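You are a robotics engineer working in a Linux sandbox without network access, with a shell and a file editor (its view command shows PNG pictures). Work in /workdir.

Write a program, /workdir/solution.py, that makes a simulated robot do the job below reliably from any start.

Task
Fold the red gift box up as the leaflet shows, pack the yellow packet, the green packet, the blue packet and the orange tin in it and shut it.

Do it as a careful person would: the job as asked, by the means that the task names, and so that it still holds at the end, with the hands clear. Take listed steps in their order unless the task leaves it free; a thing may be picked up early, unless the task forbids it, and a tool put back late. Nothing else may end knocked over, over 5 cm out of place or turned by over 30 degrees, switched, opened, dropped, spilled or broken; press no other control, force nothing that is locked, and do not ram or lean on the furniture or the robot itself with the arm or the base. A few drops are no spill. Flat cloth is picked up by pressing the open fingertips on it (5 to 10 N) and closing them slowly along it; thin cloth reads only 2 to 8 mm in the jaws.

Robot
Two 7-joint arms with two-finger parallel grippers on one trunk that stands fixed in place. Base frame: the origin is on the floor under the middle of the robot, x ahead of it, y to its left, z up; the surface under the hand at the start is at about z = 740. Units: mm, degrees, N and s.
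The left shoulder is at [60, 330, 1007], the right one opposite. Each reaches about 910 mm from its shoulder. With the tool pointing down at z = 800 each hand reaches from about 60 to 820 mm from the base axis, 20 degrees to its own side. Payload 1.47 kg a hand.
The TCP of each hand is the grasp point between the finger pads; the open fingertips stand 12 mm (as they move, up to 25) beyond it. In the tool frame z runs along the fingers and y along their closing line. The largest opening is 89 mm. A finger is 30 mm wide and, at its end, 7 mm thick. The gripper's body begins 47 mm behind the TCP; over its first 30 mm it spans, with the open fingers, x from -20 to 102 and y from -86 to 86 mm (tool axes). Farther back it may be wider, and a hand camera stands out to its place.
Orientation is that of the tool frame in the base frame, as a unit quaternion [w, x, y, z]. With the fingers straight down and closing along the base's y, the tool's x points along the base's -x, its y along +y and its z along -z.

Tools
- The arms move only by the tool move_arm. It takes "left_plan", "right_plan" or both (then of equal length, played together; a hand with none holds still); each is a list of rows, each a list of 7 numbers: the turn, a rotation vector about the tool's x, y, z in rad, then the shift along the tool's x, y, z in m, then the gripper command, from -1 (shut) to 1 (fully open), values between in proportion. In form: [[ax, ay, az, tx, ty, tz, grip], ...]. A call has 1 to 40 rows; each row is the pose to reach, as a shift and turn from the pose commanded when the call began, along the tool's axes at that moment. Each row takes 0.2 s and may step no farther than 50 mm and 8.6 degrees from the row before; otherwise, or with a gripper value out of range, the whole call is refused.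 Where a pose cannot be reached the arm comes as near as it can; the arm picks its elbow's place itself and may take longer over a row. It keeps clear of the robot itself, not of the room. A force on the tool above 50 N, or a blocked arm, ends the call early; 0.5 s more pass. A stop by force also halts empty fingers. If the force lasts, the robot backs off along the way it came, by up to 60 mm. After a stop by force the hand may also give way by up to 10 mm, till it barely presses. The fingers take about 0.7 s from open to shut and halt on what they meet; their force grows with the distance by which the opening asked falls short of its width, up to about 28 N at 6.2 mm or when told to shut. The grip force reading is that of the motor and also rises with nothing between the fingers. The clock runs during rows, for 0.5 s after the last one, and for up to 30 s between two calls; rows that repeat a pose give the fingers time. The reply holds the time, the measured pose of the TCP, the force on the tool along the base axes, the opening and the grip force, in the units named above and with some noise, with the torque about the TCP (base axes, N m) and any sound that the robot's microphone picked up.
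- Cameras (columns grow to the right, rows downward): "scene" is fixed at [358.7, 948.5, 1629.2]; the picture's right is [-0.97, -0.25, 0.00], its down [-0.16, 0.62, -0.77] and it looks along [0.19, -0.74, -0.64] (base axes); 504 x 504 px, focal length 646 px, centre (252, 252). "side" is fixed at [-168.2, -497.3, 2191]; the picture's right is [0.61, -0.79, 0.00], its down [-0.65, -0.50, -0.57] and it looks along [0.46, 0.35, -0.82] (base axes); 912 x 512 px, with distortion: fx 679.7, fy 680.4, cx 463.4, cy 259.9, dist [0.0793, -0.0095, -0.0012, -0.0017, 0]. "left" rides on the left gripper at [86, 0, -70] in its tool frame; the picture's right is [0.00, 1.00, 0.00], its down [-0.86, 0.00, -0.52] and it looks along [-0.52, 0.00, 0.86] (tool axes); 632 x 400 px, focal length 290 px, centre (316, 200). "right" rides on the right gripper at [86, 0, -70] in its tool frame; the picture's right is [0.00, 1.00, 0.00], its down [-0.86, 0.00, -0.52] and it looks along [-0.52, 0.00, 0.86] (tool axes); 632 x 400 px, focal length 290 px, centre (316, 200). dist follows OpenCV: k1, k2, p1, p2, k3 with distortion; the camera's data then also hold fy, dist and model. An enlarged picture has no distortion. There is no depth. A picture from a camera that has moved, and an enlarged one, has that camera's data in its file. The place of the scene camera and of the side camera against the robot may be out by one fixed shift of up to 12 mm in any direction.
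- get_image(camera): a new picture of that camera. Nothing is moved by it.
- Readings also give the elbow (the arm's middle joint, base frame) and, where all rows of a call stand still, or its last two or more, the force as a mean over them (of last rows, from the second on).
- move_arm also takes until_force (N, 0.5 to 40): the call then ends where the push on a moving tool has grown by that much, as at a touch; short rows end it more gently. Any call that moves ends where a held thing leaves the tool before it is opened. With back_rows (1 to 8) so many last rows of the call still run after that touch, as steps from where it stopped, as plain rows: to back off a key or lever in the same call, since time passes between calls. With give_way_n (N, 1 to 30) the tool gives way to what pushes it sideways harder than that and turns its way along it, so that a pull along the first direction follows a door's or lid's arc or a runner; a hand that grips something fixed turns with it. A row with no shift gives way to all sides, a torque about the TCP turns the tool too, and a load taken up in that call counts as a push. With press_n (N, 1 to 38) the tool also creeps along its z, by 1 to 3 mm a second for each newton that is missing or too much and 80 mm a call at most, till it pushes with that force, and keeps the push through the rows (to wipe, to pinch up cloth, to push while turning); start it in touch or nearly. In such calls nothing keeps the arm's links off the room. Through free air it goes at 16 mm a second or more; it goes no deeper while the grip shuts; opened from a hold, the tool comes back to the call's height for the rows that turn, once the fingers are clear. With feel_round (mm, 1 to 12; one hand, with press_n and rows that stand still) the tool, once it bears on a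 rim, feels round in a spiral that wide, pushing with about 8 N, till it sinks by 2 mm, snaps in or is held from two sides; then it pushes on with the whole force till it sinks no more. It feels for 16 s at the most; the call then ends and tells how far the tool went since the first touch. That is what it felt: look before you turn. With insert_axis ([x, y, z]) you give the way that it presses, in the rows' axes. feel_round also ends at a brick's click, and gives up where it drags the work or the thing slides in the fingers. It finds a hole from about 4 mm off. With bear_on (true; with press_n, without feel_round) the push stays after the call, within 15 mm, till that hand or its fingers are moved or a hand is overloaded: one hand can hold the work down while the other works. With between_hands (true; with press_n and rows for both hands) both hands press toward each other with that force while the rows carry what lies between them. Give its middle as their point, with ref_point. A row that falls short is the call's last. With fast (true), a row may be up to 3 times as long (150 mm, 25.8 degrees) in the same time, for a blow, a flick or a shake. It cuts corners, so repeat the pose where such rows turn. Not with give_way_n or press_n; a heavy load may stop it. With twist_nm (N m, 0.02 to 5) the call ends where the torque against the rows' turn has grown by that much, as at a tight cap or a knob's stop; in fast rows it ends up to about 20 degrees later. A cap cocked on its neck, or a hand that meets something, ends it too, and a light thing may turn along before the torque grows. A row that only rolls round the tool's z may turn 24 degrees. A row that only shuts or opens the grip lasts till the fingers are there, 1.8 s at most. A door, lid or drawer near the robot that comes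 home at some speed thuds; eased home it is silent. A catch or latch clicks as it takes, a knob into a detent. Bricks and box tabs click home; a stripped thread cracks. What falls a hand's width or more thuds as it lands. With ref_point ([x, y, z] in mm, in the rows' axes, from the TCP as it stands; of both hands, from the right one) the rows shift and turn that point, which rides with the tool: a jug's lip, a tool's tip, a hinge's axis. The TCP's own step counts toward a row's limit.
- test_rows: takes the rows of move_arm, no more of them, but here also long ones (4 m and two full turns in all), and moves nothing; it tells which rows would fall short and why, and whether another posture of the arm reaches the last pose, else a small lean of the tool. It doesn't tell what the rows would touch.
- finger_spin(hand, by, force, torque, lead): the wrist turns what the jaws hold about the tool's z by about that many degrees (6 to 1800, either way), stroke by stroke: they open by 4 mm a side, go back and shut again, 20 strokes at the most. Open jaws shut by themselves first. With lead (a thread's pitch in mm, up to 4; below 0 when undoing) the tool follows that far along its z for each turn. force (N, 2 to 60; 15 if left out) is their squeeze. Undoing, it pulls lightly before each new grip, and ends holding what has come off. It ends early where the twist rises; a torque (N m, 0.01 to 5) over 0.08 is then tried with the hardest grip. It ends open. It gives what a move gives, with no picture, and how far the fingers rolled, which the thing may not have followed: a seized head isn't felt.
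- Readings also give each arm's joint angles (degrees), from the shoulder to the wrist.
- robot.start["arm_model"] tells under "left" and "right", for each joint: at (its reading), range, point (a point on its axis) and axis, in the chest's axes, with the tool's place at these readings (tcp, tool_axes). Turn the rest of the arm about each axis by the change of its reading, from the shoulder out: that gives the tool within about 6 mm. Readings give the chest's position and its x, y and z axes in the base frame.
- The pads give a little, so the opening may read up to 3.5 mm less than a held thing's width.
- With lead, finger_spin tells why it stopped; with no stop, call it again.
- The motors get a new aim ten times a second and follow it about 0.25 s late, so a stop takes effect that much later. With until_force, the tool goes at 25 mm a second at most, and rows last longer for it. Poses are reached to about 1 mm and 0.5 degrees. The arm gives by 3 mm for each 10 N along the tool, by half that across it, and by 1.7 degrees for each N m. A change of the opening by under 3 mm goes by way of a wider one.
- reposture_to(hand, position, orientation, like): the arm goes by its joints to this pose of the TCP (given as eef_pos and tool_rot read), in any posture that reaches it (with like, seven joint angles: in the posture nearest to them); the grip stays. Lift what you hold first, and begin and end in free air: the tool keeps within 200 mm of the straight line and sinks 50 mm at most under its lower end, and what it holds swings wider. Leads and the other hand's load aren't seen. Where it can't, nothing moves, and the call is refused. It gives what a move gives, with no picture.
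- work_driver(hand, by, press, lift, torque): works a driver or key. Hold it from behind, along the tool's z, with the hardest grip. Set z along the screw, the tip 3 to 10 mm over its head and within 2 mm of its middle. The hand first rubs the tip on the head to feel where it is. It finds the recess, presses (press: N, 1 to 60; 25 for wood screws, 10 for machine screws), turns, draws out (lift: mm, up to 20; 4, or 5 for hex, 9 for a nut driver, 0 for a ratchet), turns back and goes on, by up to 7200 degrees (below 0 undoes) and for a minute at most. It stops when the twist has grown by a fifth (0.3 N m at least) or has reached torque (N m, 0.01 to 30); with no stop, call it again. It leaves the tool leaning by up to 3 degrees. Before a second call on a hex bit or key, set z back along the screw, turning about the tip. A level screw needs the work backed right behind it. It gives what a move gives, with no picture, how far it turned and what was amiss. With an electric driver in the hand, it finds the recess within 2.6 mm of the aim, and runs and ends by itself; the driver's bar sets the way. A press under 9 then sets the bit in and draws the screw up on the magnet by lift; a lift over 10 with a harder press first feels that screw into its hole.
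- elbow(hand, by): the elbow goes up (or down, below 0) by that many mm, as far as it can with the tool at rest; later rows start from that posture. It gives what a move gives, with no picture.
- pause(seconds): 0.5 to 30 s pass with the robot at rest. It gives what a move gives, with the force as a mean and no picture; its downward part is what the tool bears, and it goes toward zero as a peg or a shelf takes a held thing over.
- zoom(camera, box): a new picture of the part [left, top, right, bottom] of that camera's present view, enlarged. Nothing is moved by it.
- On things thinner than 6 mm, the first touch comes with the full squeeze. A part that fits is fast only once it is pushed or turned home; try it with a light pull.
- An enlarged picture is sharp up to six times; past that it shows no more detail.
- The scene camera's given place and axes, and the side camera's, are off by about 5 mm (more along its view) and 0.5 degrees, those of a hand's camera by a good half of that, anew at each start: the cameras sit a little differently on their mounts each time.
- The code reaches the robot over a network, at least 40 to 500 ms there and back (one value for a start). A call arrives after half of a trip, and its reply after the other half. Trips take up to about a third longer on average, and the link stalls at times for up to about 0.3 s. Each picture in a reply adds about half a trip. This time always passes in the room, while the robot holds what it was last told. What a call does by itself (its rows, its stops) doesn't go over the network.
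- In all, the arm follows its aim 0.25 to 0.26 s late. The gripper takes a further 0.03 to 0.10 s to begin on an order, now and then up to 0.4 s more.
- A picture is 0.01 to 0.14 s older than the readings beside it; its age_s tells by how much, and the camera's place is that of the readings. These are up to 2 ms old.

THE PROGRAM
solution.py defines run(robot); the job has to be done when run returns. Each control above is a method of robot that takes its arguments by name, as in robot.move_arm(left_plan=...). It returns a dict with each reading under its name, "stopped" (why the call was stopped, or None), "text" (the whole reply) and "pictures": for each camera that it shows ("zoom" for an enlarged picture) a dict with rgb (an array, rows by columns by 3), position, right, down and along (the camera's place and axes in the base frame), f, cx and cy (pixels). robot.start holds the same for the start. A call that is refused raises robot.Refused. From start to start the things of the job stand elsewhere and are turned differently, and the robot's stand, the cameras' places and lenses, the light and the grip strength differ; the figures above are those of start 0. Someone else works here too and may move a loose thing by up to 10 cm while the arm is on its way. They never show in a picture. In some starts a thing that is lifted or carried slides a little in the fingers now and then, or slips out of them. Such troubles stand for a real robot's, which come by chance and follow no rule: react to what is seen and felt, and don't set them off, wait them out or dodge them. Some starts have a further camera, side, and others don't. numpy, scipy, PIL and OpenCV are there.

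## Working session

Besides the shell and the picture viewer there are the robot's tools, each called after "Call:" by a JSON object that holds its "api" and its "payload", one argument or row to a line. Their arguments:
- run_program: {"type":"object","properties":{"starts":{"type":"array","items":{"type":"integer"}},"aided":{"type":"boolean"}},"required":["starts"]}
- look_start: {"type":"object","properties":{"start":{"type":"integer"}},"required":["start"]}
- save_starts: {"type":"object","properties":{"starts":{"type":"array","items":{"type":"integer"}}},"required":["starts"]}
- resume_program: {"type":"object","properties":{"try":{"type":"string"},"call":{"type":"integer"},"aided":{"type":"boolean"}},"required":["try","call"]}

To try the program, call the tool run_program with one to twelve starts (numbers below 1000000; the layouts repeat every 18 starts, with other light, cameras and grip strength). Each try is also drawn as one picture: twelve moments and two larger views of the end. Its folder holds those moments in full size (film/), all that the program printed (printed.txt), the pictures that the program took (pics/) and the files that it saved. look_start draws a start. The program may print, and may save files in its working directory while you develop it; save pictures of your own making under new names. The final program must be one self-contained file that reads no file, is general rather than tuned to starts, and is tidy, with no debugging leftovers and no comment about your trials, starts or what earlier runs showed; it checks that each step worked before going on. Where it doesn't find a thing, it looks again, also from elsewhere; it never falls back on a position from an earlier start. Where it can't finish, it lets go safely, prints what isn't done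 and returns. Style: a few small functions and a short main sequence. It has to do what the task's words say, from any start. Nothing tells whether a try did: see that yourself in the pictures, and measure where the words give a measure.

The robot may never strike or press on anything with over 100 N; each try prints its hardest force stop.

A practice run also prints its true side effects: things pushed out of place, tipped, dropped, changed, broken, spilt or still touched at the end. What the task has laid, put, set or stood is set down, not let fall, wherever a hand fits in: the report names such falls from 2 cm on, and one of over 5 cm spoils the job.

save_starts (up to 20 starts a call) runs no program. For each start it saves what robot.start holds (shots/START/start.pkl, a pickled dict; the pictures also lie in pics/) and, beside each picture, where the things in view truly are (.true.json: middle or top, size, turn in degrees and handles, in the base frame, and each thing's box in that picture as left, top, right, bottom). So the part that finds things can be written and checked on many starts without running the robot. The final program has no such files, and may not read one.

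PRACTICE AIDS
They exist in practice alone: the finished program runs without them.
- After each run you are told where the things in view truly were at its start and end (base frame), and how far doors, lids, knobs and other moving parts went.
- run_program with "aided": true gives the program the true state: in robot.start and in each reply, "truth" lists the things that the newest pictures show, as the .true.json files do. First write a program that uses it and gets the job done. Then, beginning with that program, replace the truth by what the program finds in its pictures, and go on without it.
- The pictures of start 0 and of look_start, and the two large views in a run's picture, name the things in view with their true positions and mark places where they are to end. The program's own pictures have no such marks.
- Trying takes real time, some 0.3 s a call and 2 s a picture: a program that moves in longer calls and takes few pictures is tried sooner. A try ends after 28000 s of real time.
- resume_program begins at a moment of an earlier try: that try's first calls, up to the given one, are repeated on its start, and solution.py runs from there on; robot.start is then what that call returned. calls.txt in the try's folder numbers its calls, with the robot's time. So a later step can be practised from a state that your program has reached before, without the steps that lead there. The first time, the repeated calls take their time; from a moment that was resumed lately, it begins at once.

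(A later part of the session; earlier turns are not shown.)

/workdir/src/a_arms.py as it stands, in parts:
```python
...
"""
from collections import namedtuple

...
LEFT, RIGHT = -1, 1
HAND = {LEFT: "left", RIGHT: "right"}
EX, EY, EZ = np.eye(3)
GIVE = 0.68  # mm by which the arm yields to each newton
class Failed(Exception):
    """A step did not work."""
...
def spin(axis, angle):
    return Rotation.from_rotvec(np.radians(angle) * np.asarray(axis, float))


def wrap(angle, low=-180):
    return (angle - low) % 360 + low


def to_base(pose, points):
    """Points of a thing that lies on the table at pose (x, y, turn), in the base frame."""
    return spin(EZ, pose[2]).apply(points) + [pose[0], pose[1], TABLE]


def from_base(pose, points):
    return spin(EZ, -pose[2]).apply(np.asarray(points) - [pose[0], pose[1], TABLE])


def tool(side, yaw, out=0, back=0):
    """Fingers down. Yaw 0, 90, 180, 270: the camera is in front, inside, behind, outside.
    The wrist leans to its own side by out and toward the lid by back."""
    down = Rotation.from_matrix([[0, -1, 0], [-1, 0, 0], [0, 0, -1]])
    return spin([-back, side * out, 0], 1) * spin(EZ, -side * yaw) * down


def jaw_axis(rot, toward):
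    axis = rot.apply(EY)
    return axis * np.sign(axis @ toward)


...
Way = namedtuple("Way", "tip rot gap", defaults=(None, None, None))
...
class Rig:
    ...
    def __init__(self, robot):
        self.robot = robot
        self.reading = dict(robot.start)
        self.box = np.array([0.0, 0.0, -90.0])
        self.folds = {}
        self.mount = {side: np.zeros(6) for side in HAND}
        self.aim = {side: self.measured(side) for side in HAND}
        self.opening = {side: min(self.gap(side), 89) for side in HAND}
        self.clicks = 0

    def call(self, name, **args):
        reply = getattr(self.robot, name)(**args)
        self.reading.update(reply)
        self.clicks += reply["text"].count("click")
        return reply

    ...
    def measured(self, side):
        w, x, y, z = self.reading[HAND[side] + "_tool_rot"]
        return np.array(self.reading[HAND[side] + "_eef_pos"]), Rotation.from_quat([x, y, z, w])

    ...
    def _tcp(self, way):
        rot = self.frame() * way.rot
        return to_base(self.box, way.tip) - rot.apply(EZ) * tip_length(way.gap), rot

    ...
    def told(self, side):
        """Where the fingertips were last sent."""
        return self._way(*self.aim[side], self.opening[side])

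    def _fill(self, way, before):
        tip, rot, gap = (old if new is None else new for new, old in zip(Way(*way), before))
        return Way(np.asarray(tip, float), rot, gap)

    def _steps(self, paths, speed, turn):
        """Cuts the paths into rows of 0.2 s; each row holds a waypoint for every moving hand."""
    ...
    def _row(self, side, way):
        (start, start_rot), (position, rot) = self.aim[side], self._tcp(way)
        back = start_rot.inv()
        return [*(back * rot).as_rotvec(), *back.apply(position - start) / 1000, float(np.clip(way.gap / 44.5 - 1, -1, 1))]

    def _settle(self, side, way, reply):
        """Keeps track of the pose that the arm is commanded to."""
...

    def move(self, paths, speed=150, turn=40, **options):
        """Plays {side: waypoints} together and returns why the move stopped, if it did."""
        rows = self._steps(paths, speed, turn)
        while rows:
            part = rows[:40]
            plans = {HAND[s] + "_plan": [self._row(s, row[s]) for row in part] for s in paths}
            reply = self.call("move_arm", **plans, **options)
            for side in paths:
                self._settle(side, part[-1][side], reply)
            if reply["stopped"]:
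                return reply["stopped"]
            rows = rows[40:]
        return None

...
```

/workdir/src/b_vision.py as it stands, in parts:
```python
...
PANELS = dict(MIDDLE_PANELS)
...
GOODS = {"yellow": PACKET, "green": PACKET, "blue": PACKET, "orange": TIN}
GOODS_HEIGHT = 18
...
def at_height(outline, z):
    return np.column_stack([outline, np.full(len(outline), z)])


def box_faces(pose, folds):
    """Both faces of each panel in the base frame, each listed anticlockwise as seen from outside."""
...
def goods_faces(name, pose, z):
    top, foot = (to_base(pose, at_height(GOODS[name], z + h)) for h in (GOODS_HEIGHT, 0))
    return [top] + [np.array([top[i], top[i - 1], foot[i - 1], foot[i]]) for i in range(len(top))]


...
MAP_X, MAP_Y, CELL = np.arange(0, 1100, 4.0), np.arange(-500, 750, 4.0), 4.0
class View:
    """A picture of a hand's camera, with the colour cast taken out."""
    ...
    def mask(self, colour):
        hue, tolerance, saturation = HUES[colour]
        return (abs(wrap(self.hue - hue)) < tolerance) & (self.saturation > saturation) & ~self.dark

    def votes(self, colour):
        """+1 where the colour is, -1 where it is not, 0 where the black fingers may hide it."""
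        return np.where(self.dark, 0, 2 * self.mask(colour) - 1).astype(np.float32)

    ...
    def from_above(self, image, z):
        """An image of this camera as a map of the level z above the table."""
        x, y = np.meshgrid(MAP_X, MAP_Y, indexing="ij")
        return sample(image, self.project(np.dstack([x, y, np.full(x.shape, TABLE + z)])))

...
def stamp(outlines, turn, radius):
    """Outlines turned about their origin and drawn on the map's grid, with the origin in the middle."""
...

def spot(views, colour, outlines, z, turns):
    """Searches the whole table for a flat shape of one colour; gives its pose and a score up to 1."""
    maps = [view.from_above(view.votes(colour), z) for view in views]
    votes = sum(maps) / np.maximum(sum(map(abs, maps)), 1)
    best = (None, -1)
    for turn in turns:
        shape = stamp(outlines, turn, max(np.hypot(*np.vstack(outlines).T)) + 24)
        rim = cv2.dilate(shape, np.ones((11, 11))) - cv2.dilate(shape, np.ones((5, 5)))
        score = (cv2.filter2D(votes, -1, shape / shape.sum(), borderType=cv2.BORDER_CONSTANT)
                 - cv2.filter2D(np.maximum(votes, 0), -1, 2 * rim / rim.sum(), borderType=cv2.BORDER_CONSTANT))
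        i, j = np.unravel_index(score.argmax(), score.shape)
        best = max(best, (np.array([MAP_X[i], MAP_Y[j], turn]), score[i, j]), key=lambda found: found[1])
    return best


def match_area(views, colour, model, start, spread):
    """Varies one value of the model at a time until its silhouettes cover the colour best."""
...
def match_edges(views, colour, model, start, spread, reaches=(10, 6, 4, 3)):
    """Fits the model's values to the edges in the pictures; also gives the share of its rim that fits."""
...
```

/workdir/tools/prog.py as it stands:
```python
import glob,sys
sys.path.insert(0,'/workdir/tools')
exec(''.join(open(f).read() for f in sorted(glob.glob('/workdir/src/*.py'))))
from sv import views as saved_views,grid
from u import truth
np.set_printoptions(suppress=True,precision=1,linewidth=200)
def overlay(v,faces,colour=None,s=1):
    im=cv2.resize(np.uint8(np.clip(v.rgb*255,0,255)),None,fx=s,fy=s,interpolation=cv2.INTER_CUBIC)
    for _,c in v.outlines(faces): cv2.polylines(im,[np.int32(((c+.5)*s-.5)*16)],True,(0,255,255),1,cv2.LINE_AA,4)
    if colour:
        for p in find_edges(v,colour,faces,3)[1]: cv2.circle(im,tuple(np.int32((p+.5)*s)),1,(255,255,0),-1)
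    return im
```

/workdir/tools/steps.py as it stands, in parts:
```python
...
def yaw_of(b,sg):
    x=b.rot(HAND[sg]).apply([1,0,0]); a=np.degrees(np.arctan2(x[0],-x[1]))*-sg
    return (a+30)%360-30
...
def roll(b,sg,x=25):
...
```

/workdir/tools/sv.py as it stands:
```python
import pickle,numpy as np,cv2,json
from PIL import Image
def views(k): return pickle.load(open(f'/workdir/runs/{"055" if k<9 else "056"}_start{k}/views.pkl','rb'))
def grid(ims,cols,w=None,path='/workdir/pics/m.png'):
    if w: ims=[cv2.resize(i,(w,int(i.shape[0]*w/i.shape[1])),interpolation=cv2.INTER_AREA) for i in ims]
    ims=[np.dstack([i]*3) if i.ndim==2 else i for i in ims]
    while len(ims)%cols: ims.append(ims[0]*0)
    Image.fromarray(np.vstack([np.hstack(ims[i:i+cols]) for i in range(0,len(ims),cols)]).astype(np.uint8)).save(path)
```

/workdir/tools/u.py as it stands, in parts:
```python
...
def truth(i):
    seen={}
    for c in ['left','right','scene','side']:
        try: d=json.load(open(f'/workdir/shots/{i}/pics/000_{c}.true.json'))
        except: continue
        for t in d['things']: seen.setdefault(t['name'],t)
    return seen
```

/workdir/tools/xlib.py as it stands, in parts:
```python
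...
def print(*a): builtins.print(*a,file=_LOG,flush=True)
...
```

```bash
cd /workdir; cat > /tmp/t4.py <<'E'
import sys,time;sys.path.insert(0,'/workdir/tools')
from prog import *
import pickle
cal=pickle.load(open('/tmp/cal.pkl','rb'))
def bare(view):
    shade=np.log(cv2.GaussianBlur(view.value,(0,0),1)+.02)
    steep=np.hypot(cv2.Sobel(shade,-1,1,0),cv2.Sobel(shade,-1,0,1))/8>0.02
    plain=~steep&(view.saturation<.2)&(view.value>.22)
    plain=cv2.morphologyEx(np.uint8(plain),cv2.MORPH_OPEN,np.ones((5,5)))
    n,lab,st,_=cv2.connectedComponentsWithStats(plain,connectivity=4)
    return (lab>0)&(st[lab,4]>3000)
ims=[]
for k in range(18):
    p=cal[k]; mount={-1:p[3:9].copy(),1:p[9:].copy()}; V=[View(q,mount[s]) for s,q in saved_views(k)]
    yes=sum(v.from_above(bare(v),0) for v in V); seen=sum(v.from_above(~v.dark,0) for v in V)
    free=yes/np.maximum(seen,1)
    im=np.dstack([np.uint8(free*255)]*3)
    for f in box_faces(p[:3],{})[::2]: cv2.fillPoly(im,[np.int32(((f[:,:2]-[MAP_X[0],MAP_Y[0]])/CELL)[:,::-1])],(200,60,60))
    res=[]
    for n in GOODS:
        t0=time.time()
        pose,sc=spot(V,n,[GOODS[n]],18,range(0,180,10) if n!='orange' else [0])
        m=lambda q:goods_faces(n,q,0)
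        q=match_area(V,n,m,pose,np.array([5,5,8.]))
        q2,fit=match_edges(V,n,m,q,np.array([5,5,8.]),(3,3))
        T=truth(k).get({'orange':'orange tin'}.get(n,n+' packet'))
        e=lambda q:np.r_[q[:2]-T['centre'][:2],wrap(2*(q[2]-T['yaw']))/2*(n!='orange')]
        res.append(f"{sc:.2f} {e(q)} {e(q2)} {fit:.2f}" if T else '?')
    print(k,' | '.join(res).replace('  ',' '),round(time.time()-t0,1))
    ims.append(im[::-1,::-1])
grid(ims,6)
E
python /tmp/t4.py
```

```text
0 0.91 [ 3. -0.6 0.2] [ 1.5 -0.9 -0.1] 0.99 | 0.49 [ 0.9 -2.5 2. ] [ 0.9 -1.9 0.3] 0.87 | 0.52 [-0.5 -1.5 -2. ] [-0.3 -1.9 0.2] 0.93 | 0.98 [ 2.4 -2.  0. ] [ 1.9 -1.9 0. ] 0.97 0.9
1 0.87 [ 0. -2.8 0.6] [ 0.6 -1.8 0.1] 0.85 | 0.40 [ 1. -3.5 2.8] [ 0.8 -2.7 0.8] 0.79 | 0.47 [ 2. -2.5 -4.6] [ 1.6 -2.7 -0.9] 0.64 | 0.99 [2.4 0.1 0. ] [ 0.7 -0.4 0. ] 0.93 1.0
2 0.75 [ 2.4 -2.5 2. ] [ 2. -2.5 1.2] 0.98 | 0.60 [ 2.5 -1.2 3.4] [ 3.5 -1.  3.5] 0.80 | 0.62 [ 2.9 -2.1 -1. ] [ 2.4 -0.6 1.6] 0.78 | 0.88 [ 2.5 -0.4 0. ] [ 2. -0.7 0. ] 0.87 0.9
3 0.85 [ 1.5 -1.2 -1. ] [-0.  0.4 -0.4] 0.87 | 0.52 [ 1.5 -0.5 0. ] [ 1.7 1.1 -0.2] 0.53 | 0.53 [ 3.5 -0.5 -1. ] [ 2.2 -0.7 -0.3] 0.78 | 0.99 [ 2.6 -1.  0. ] [ 2.6 -1.1 0. ] 1.00 0.9
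4 0.80 [ 0. -2.9 0.4] [-0.5 -2.4 0.6] 0.80 | 0.37 [ 0. -3.  1.4] [ 0.3 -2.3 -0.1] 0.67 | 0.40 [-0.5 -2.5 2.6] [-1.5 -2.9 -1.6] 0.59 | 1.00 [ 1. -1.5 -0. ] [ 0.5 -1. -0. ] 0.98 0.9
5 0.94 [ 2.8 -1.  0.2] [ 2.8 0.3 -0.2] 0.79 | 0.53 [ 2.2 -3.  1.4] [ 3.2 -1.9 0.7] 0.81 | 0.81 [ 4.4 0. -5.8] [ 3.8 -1.6 -3. ] 0.97 | 0.98 [ 4. -1.5 0. ] [ 3.1 -1.5 0. ] 1.00 1.0
6 0.87 [-0.5 -1.4 0.6] [-0.5 -1.4 0. ] 0.92 | 0.54 [ 0.1 -1. -0.4] [-0.1 -0.9 0.2] 0.69 | 0.57 [ 0.1 -2.5 0. ] [ 0. -1.9 -0.3] 0.81 | 0.96 [2. 0.4 0. ] [1.7 0.1 0. ] 0.98 0.9
7 0.83 [ 0.  1.6 -0.4] [-0.2 2.3 -0.4] 0.99 | 0.45 [0.5 2.5 0.6] [-0.5 2.6 -0.1] 0.80 | 0.43 [-0.1 -0.5 -1. ] [-0.6 0.5 -0.2] 0.91 | 0.98 [-0.5 0. -0. ] [-0.1 -0.2 -0. ] 0.99 0.9
8 0.87 [-2.8 -0.5 -0.6] [-2.4 -0.7 -0.1] 0.98 | 0.52 [-2.  0.5 1. ] [-1.8 -0.4 0.3] 0.87 | 0.58 [-2. -2.5 0.6] [-1.8 -1.9 0.1] 0.90 | 0.97 [-1.6 -2. -0. ] [-2. -1.6 -0. ] 0.95 0.9
9 0.82 [-0.6 -0.9 -1. ] [-0.9 -0.9 0. ] 0.98 | 0.54 [-0.6 -1.5 0. ] [-1.2 -1.6 -0.2] 0.88 | 0.46 [-1. -1. -1.2] [-1.1 -1.4 -0.5] 0.88 | 1.00 [ 1.5 -1.5 0. ] [ 1.5 -1.4 0. ] 0.99 0.9
10 0.76 [ 0.5 -2.5 -1. ] [ 0.6 -2.  0.2] 0.90 | 0.50 [ 0. -3.2 0. ] [-0.6 -0.6 0.8] 0.77 | 0.51 [ 1.5 -1.5 -0.4] [ 1.3 -2.6 -0. ] 0.96 | 0.98 [ 2. 1. -0.] [ 1.7 0.6 -0. ] 1.00 0.9
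11 0.81 [ 2.8 -1.1 -1. ] [ 1.9 -0.9 -0.1] 0.86 | 0.63 [ 1.9 -1.1 1. ] [1.8 0.1 0.4] 0.81 | 0.54 [ 2.5 1. -1.6] [ 0.8 1.8 -0.2] 0.92 | 0.90 [ 2. -0.5 0. ] [ 2.8 -0.5 0. ] 0.84 1.0
12 0.82 [ 1.4 0.4 -1.6] [ 1.3 -0.3 0.2] 0.91 | 0.43 [ 2.4 -1. -5. ] [ 2.5 0.2 -0.5] 0.83 | 0.41 [0.5 0.5 2. ] [ 1.7 -0.1 0.5] 0.90 | 0.91 [ 0.9 -0.1 -0. ] [ 0.5 0. -0. ] 0.87 0.9
13 0.88 [-3.2 1.9 0.6] [-3.3 1.1 0. ] 0.91 | 0.53 [-2.8 -1.4 -1.2] [-2.9 0.5 -0.5] 0.87 | 0.51 [-2.6 -1.8 0.2] [-2.6 -0.2 -0. ] 0.86 | 0.96 [-0.9 -1.  0. ] [-1.6 -0.8 0. ] 0.95 0.9
14 0.88 [ 0.  0.5 -2. ] [ 0.1 0.2 -0.3] 1.00 | 0.62 [-0.5 1. -1. ] [-0.1 1.8 -0.3] 0.88 | 0.61 [ 0. -0.5 2.2] [-0.4 -0.9 0. ] 0.87 | 0.69 [-0.6 0.  0. ] [-0.9 0.4 0. ] 0.97 1.1
15 0.91 [-1.2 -2.8 3. ] [-0.8 -2.6 0.8] 0.91 | 0.48 [ 0.9 -1.6 0. ] [ 0.2 -0.2 0.4] 0.56 | 0.44 [ 0. -1.5 4. ] [ 0.2 -2.8 0.8] 0.67 | 0.92 [ 0.9 -2.1 -0. ] [ 1.2 -1.8 -0. ] 1.00 0.9
16 0.83 [-1.1 -1.5 1.8] [-0.2 -1.4 1. ] 0.97 | 0.50 [ 1. -2. -1.4] [ 0.4 -1.  1.2] 0.79 | 0.34 [-1. -1.  1.6] [ 0. -0.1 0.2] 0.73 | 0.95 [ 0. -2.2 0. ] [ 0.1 -2.2 0. ] 0.93 0.9
17 0.83 [-1.5 -0.8 -0.6] [-1.5 -0.4 0.1] 1.00 | 0.62 [-1.5 -0.9 2. ] [-1.3 -0.1 0.2] 0.85 | 0.60 [ 0. -1. -1.] [ 1.6 -1.9 -0.9] 0.81 | 0.94 [-1.2 -1.  0. ] [-0.8 -0.8 0. ] 1.00 0.9
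```

View /workdir/pics/m.png

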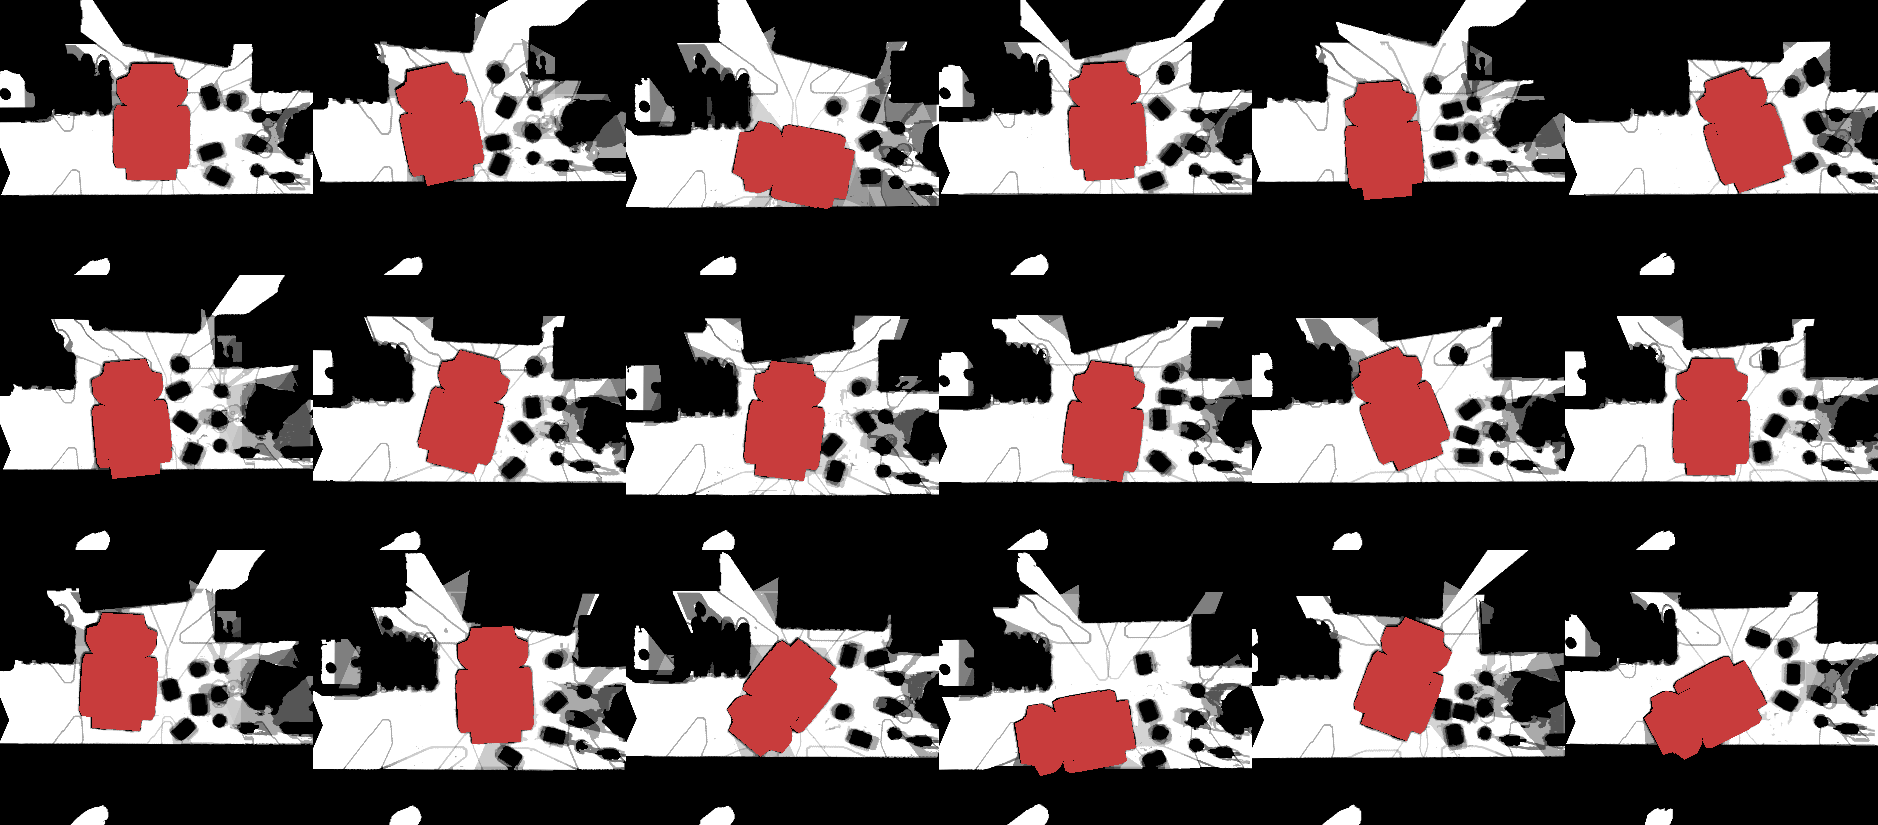

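```bash
cd /workdir && python - <<'E'
import re
s=open('src/a_arms.py').read()
s=s.replace('''def jaw_axis(rot, toward):''','''def yaw_of(side, rot):
    camera = rot.apply(EX)
    return wrap(np.degrees(np.arctan2(-side * camera[0], -camera[1])), -40)


def jaw_axis(rot, toward):''')
s=s.replace('''        self.mount = {side: np.zeros(6) for side in HAND}
''','''        self.mount = {side: np.zeros(6) for side in HAND}
        self.camera = {}
''')
i=s.index('    def move(self, paths')
s=s[:i]+'''    def move(self, paths, speed=150, turn=40, carrying=False, **options):
        """Plays {side: waypoints} together and returns why the move stopped, if it did.
        Card that slips off a pushing finger ends a call, but not the move."""
        rows = self._steps(paths, speed, turn)
        while rows:
            part = rows[:40]
            plans = {HAND[s] + "_plan": [self._row(s, row[s]) for row in part] for s in paths}
            reply = self.call("move_arm", **plans, **options)
            for side in paths:
                self._settle(side, part[-1][side], reply)
            stopped, rows = reply["stopped"], rows[40:]
            if stopped and (carrying or options or "left the tool" not in stopped):
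                return stopped
            if stopped:
                rest = part[int(re.search(r"\\d+", stopped).group()):] + rows
                rows = rest and self._steps({s: [rest[0][s]] for s in paths}, speed, turn) + rest[1:]
        return None

    def go(self, side, *ways, **options):
        return self.move({side: ways}, **options)

    def travel(self, side, way):
        """Goes through free air to a waypoint and arrives with the elbow up."""
        here = self.told(side)
        way = self._fill(way, here)
        if abs(way.gap - here.gap) > 1:
            self.go(side, Way(gap=way.gap))
        position, rot = self._tcp(way)
        wrist = position - 200 * rot.apply(EZ)
        swing = np.degrees(np.arctan2(330 + side * wrist[1], wrist[0] - 60))
        x, y, z, w = rot.as_quat()
        try:
            self.call("reposture_to", hand=HAND[side], position=position.tolist(), orientation=[w, x, y, z],
                      like=[swing, 5, 0, 110, 0, 75, swing + yaw_of(side, spin(EZ, 90) * rot) - 180])
            self.aim[side] = position, rot
        except self.robot.Refused:
            start, end = yaw_of(side, here.rot), yaw_of(side, way.rot)
            self.go(side, *[Way(here.tip + t * (way.tip - here.tip), tool(side, start + t * (end - start)))
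                            for t in (0.25, 0.5, 0.75) if abs(end - start) > 120], way)

    def lift(self, side, z=100):
        tip = self.told(side).tip
        if tip[2] < z - 5:
            self.go(side, Way([*tip[:2], z]))

    def view(self, side):
        """Takes a picture; the camera's place is reckoned from the hand's, which is known better."""
        picture = self.call("get_image", camera=HAND[side])["pictures"][HAND[side]]
        position, rot = self.measured(side)
        offset = self.camera.setdefault(side, rot.inv().apply(picture["position"] - position))
        return View({**picture, "position": position + rot.apply(offset)}, self.mount[side])
'''
s=s.replace('from collections import namedtuple','import re\nfrom collections import namedtuple')
open('src/a_arms.py','w').write(s)

s=open('src/b_vision.py').read()
s=s.replace('''        return (abs(wrap(self.hue - hue)) < tolerance) & (self.saturation > saturation) & ~self.dark
''','''        mask = np.uint8((abs(wrap(self.hue - hue)) < tolerance) & (self.saturation > saturation) & ~self.dark)
        return mask if colour == "red" else cv2.morphologyEx(mask, cv2.MORPH_CLOSE, np.ones((9, 9)))

    def bare(self):
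        """Where there is plain grey table."""
        shade = np.log(cv2.GaussianBlur(self.value, (0, 0), 1) + 0.02)
        smooth = np.hypot(cv2.Sobel(shade, -1, 1, 0), cv2.Sobel(shade, -1, 0, 1)) < 0.16
        plain = cv2.morphologyEx(np.uint8(smooth & (self.saturation < 0.2) & (self.value > 0.22)),
                                 cv2.MORPH_OPEN, np.ones((5, 5)))
        _, labels, stats, _ = cv2.connectedComponentsWithStats(plain, connectivity=4)
        return (labels > 0) & (stats[labels, cv2.CC_STAT_AREA] > 3000)
''')
s=s.replace("np.where(self.dark, 0, 2 * self.mask(colour) - 1)","np.where(self.mask(colour), 1, self.dark - 1.0)")
s=s.replace('''def spot(views''','''def footprint(faces, margin):
    """The cells of the map that lie under these faces or within the margin."""
    image = np.zeros((len(MAP_X), len(MAP_Y)), np.uint8)
    for face in faces:
        cv2.fillPoly(image, [np.int32((face[:, 1::-1] - [MAP_Y[0], MAP_X[0]]) / CELL * 16)], 1, shift=4)
    return distance_to(image) <= margin


def distance_to(cells):
    return CELL * cv2.distanceTransform(np.uint8(cells == 0), cv2.DIST_L2, 5)


def spot(views''')
open('src/b_vision.py','w').write(s)
E
cat > src/c_look.py <<'E'


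# ---------------------------------------------------------------- finding things

BLANK = [outline for _, _, _, outline in PANELS.values()]
Table = namedtuple("Table", "edge clutter")


def park(rig, side, ahead=0):
    """Takes a hand up beside the box, from where its camera sees all of it."""
    rig.lift(side, 120)
    way, here = Way(np.array([side * 180, ahead, 200]), tool(side, 270)), rig.told(side)
    if np.linalg.norm(here.tip - way.tip) > 25 or (here.rot.inv() * way.rot).magnitude() > 0.2:
        rig.travel(side, way)


def overview(rig, shift):
    views = []
    for yaw, ahead, z, back in ((0, 400, 310, 10), (180, 570, 250, -8), (270, 520, 300, 0)):
        for side in HAND:
            rig.travel(side, Way((side * 185 - 80 + shift, ahead, z), tool(side, yaw, 0, back), 89))
        views += [rig.view(side) for side in HAND]
    return views


def calibrate(rig, views, pose):
    """Fits the flat blank and the seat of both cameras to pictures from all round."""
    def model(values):
        rig.mount[LEFT][:], rig.mount[RIGHT][:] = values[3:9], values[9:]
        return box_faces(values[:3], {})

    spread = np.array([20, 20, 10] + [0.4, 0.4, 0.4, 4, 4, 4] * 2)
    values, fit = match_edges(views, "red", model, np.r_[pose, np.zeros(12)], spread)
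    model(values)
    return values[:3], fit


def find_goods(views, name, z=0):
    """The pose of a packet or of the tin in these pictures, or None."""
    pose, score = spot(views, name, [GOODS[name]], z + GOODS_HEIGHT, [0] if name == "orange" else range(0, 180, 10))
    if score < 0.45:
        return None
    model, spread = lambda values: goods_faces(name, values, z), np.array([5, 5, 8])
    pose, fit = match_edges(views, name, model, match_area(views, name, model, pose, spread), spread, (3, 3))
    return pose if fit > 0.4 else None


def map_table(views, known):
    """The table's front edge, and the cells taken by things other than the known ones."""
    bare = sum(view.from_above(view.bare(), 0) for view in views)
    seen = sum(view.from_above(~view.dark, 0) for view in views)
    free = (bare > 0.45 * np.maximum(seen, 1)) | footprint(known, 16)
    edge = MAP_X[np.argmax(free.mean(1) > 0.5)] - 6
    free[MAP_X < edge + 20] = True
    return Table(edge, cv2.morphologyEx(np.uint8(~free), cv2.MORPH_OPEN, np.ones((3, 3))))


def survey(rig):
    """Finds the blank, the goods and the free table."""
    for shift in (0, -90, 90):
        views = overview(rig, shift)
        pose, fit = calibrate(rig, views, spot(views, "red", BLANK, 3, range(-180, 180, 5))[0])
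        rig.goods = {name: find_goods(views, name) for name in GOODS}
        if fit > 0.7 and all(found is not None for found in rig.goods.values()):
            rig.table = map_table(views, box_faces(pose, {}) + goods_footprints(rig))
            return pose
    raise Failed("the blank and the goods were not all found")


def goods_footprints(rig):
    return [goods_faces(name, pose, 0)[0] for name, pose in rig.goods.items()]


def fit_box(views, pose, folds, loose):
    """The box's pose and the angles of the loose creases, from near these values; None if nothing fits."""
    def model(values):
        return box_faces(values[:3], {**folds, **dict(zip(loose, values[3:]))})

    start = np.r_[pose, [folds.get(name, 0) for name in loose]]
    for mm, degrees in ((6, 3), (40, 15)):
        spread = np.r_[mm, mm, degrees, [18] * len(loose)]
        values, fit = match_edges(views, "red", model, match_area(views, "red", model, start, spread), spread, (6, 4, 3))
        if fit > 0.55:
            return values
    return None


def look(rig, *loose, sides=(LEFT, RIGHT), pose=None):
    """Measures the box's pose and the angles of the loose creases with these hands' cameras."""
    for ahead in (0, -70, 70):
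        for side in sides:
            park(rig, side, ahead)
        rig.views = [rig.view(side) for side in sides]
        values = fit_box(rig.views, rig.box if pose is None else pose, rig.folds, loose)
        if values is not None:
            rig.folds.update(zip(loose, values[3:]))
            if pose is None:
                rig.box = values[:3]
            return values[:3]
    raise Failed("the box is not seen as it should be")


# ---------------------------------------------------------------- making room

def rectangle(left, right, front, back):
    return np.array([(left, front), (right, front), (right, back), (left, back)])


def crowding(cells, outlines, turn):
    """For each place of the box, how much these outlines on it run into the cells or come near them."""
    nearness = np.float32(np.clip(1 - distance_to(cells) / 28, 0, 1) ** 3)
    return cv2.filter2D(nearness, -1, stamp(outlines, turn, 400), borderType=cv2.BORDER_REPLICATE)


def route(rig, pose, outlines, finger_room, nearest_x):
    """Poses that lead the box, clear of other things, to a roomy place with its lid away from the robot."""
    clutter, goods = rig.table.clutter, footprint(goods_footprints(rig), 0)
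    x, y = np.meshgrid(MAP_X, MAP_Y, indexing="ij")
    turns = pose[2] + np.linspace(0, wrap(-90 - pose[2]), 21)
    steps = np.array([(i, j) for i in range(-4, 5) for j in range(-4, 5)])
    cost, choices = np.where(np.hypot(x - pose[0], y - pose[1]) < CELL, 0, np.inf).astype(np.float32), []
    for turn in turns[1:]:
        options = np.array([np.roll(cost, step, (0, 1)) + 0.3 * int(step @ step) for step in steps])
        choices.append(options.argmin(0))
        cost = options.min(0) + 6 * crowding(clutter, outlines, turn) + crowding(goods, outlines, turn)
        cost[x < rig.table.edge + 88] += 300
    cost += 8 * crowding(goods | clutter, outlines + finger_room, -90) + crowding(clutter, [rectangle(0, 300, -120, 130)], -90)
    cost += 1.5 * abs(x - nearest_x) + 1000 * (x < nearest_x - CELL) + ((y - 110) / 12) ** 2
    cell, poses = np.array(np.unravel_index(cost.argmin(), cost.shape)), []
    for turn, choice in zip(turns[:0:-1], choices[::-1]):
        poses.append([MAP_X[cell[0]], MAP_Y[cell[1]], turn])
        cell = cell - steps[choice[tuple(cell)]]
    return np.array(poses[::-1])


def carried(rig, way, start, end):
    """Where a waypoint gets to when it rides on a thing that slides from one pose to another."""
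    tip = from_base(rig.box, to_base(end, from_base(start, to_base(rig.box, way.tip))))
    return Way(tip, spin(EZ, end[2] - start[2]) * way.rot)


def drag(rig, pose, poses):
    """Slides the flat blank through these poses under the fingertips of both hands."""
    rig.box = np.array([*pose[:2], -90 - (poses[-1][2] - pose[2]) / 2])
    down = {side: Way(np.array([side * 92, 0, 3 - 9 * GIVE]), tool(side, 270, 5), 0) for side in HAND}
    rig.move({side: [way._replace(tip=way.tip + h * EZ) for h in (100, 16)] for side, way in down.items()})
    rig.move({side: [way] for side, way in down.items()}, speed=20)
    rig.move({side: [carried(rig, way, pose, end) for end in poses] for side, way in down.items()}, speed=60, turn=20)
    rig.move({side: [Way(rig.told(side).tip + h * EZ) for h in (10, 20, 130)] for side in HAND}, speed=60)
    rig.box = np.array([*poses[-1][:2], -90])


def square_blank(rig, pose):
    """Turns and shifts the blank till it lies wholly on the table, within reach, with room round it."""
    finger_room = [rectangle(-185, 185, -25, 25), rectangle(-10, 50, -215, 0)]
    nearest_x = max(rig.table.edge + 205, 450)
    for _ in range(7):
        rig.box = np.array([*pose[:2], -90])
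        pose = look(rig, pose=pose)
        poses = route(rig, pose, BLANK, finger_room, nearest_x)
        if np.linalg.norm(poses[-1][:2] - pose[:2]) < 10 and abs(wrap(pose[2] + 90)) < 3:
            rig.box = np.array([*pose[:2], wrap(pose[2])])
            return
        poses = poses[abs(poses[:, 2] - pose[2]) < 52]
        drag(rig, pose, poses)
        pose = poses[-1]
    raise Failed("the blank could not be laid straight")
E
cat > /tmp/t5.py <<'E'
import sys,time;sys.path.insert(0,'/workdir/tools')
from prog import *
import pickle,types
cal=pickle.load(open('/tmp/cal.pkl','rb'))
ims=[]
for k in range(18):
    p=cal[k]; mount={-1:p[3:9].copy(),1:p[9:].copy()}; V=[View(q,mount[s]) for s,q in saved_views(k)]
    rig=types.SimpleNamespace(); rig.goods={n:find_goods(V,n) for n in GOODS}; pose=p[:3]
    rig.table=map_table(V,box_faces(pose,{})+goods_footprints(rig)); t0=time.time()
    room=[rectangle(-185,185,-25,25),rectangle(-10,50,-215,0)]
    P=route(rig,pose,BLANK,room,max(rig.table.edge+205,450)); t1=time.time()
    rest=[PANELS[n][3] for n in ('floor','back','lid','flap',('wing',1),('wing',-1))]
    Q=route(rig,P[-1],rest,[],max(rig.table.edge+90,420))
    g=footprint(goods_footprints(rig),0); dg,dc=distance_to(g),distance_to(rig.table.clutter)
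    cl=lambda d,P:min(d[footprint(box_faces(q,{}),0)].min() for q in P)
    print(k,rig.table.edge,pose,P[-1],Q[-1],'clear',cl(dg,P),cl(dc,P),'end',cl(dg,P[-1:]),cl(dc,P[-1:]),round(t1-t0,1))
    im=np.dstack([255-rig.table.clutter*255]*3); im[MAP_X<rig.table.edge]=190; im[g]=(0,160,0)
    for q in P: im[footprint(box_faces(q,{}),0)]=(255,200,200)
    im[g]=(0,160,0); im[rig.table.clutter>0]=0
    for q,c in ((pose,(0,0,255)),(P[-1],(255,0,0))): cv2.drawContours(im,cv2.findContours(np.uint8(footprint(box_faces(q,{}),0)),0,1)[0],-1,c,1)
    cv2.drawContours(im,cv2.findContours(np.uint8(footprint([to_base(Q[-1],at_height(o,0)) for o in rest],0)),0,1)[0],-1,(200,0,200),1)
    ims.append(im[::-1,::-1][30:-35,30:-20])
grid(ims,6)
pickle.dump(0,open('/tmp/x','wb'))
E
python /tmp/t5.py 2>&1 | cut -c1-170
```

```text
0 314.0 [553.4 145.1 -90.6] [520. 144. -90.] [420. 116. -90.] clear 36.0 20.0 end 44.0 20.0 2.2
1 366.0 [545.8 236.2 -78.5] [580. 220. -90.] [456. 212. -90.] clear 20.0 20.0 end 20.0 20.0 2.1
2 266.0 [432.4  25.5 -11.3] [472.  96. -90.] [420.  92. -90.] clear 12.0 16.0 end 16.0 16.0 2.0
3 318.0 [556.2  77.4 -86.9] [524. 104. -90.] [420. 104. -90.] clear 28.775198 28.0 end 28.775198 51.1504 2.1
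4 366.0 [481.9 221.  -85.5] [572. 216. -90.] [456. 216. -90.] clear 24.0 73.575195 end 24.0 79.08839 2.0
5 318.0 [523.6  20.4 -71.1] [524.  88. -90.] [420.  96. -90.] clear 26.362799 24.0 end 80.0 24.0 2.1
6 318.0 [466.1 223.7 -84.7] [524. 244. -90.] [420. 232. -90.] clear 21.5752 52.0 end 21.5752 60.0 1.9
7 266.0 [ 496.8  158.4 -104.8] [472. 156. -90.] [420. 132. -90.] clear 39.199997 32.0 end 39.199997 55.937996 1.9
8 214.0 [460.4 118.8 -96.3] [448. 140. -90.] [420. 116. -90.] clear 12.0 16.0 end 20.0 16.0 2.0
9 266.0 [456.2  95.9 -97.2] [472. 108. -90.] [420. 108. -90.] clear 48.0 24.0 end 56.787598 24.0 2.3
10 266.0 [510.6 140.5 -68.7] [472. 136. -90.] [420. 136. -90.] clear 28.0 21.5752 end 52.0 64.7876 1.6
11 266.0 [473.8 165.7 -90.8] [472. 160. -90.] [420. 136. -90.] clear 20.0 40.0 end 20.0 40.787598 2.1
12 318.0 [553.9 277.2 -93.4] [520. 288. -90.] [420. 240. -90.] clear 28.0 19.987598 end 36.0 20.0 1.8
13 218.0 [502.1  24.2 -87.7] [488.  84. -90.] [420.  92. -90.] clear 11.2 17.5752 end 11.2 17.5752 1.7
14 266.0 [550.2  96.3  51.4] [468.  96. -90.] [420.  88. -90.] clear 0.0 4.0 end 36.0 16.7876 1.9
15 218.0 [373.8 150.3   9.6] [448. 136. -90.] [420. 116. -90.] clear 0.0 5.6 end 40.0 19.987598 2.2
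16 266.0 [ 531.2  163.9 -110.7] [472. 212. -90.] [420. 164. -90.] clear 12.0 16.7876 end 48.0 46.350395 2.2
17 314.0 [489.4 142.4  28.1] [516. 148. -90.] [420. 116. -90.] clear 0.0 8.0 end 0.0 16.0 2.2
```

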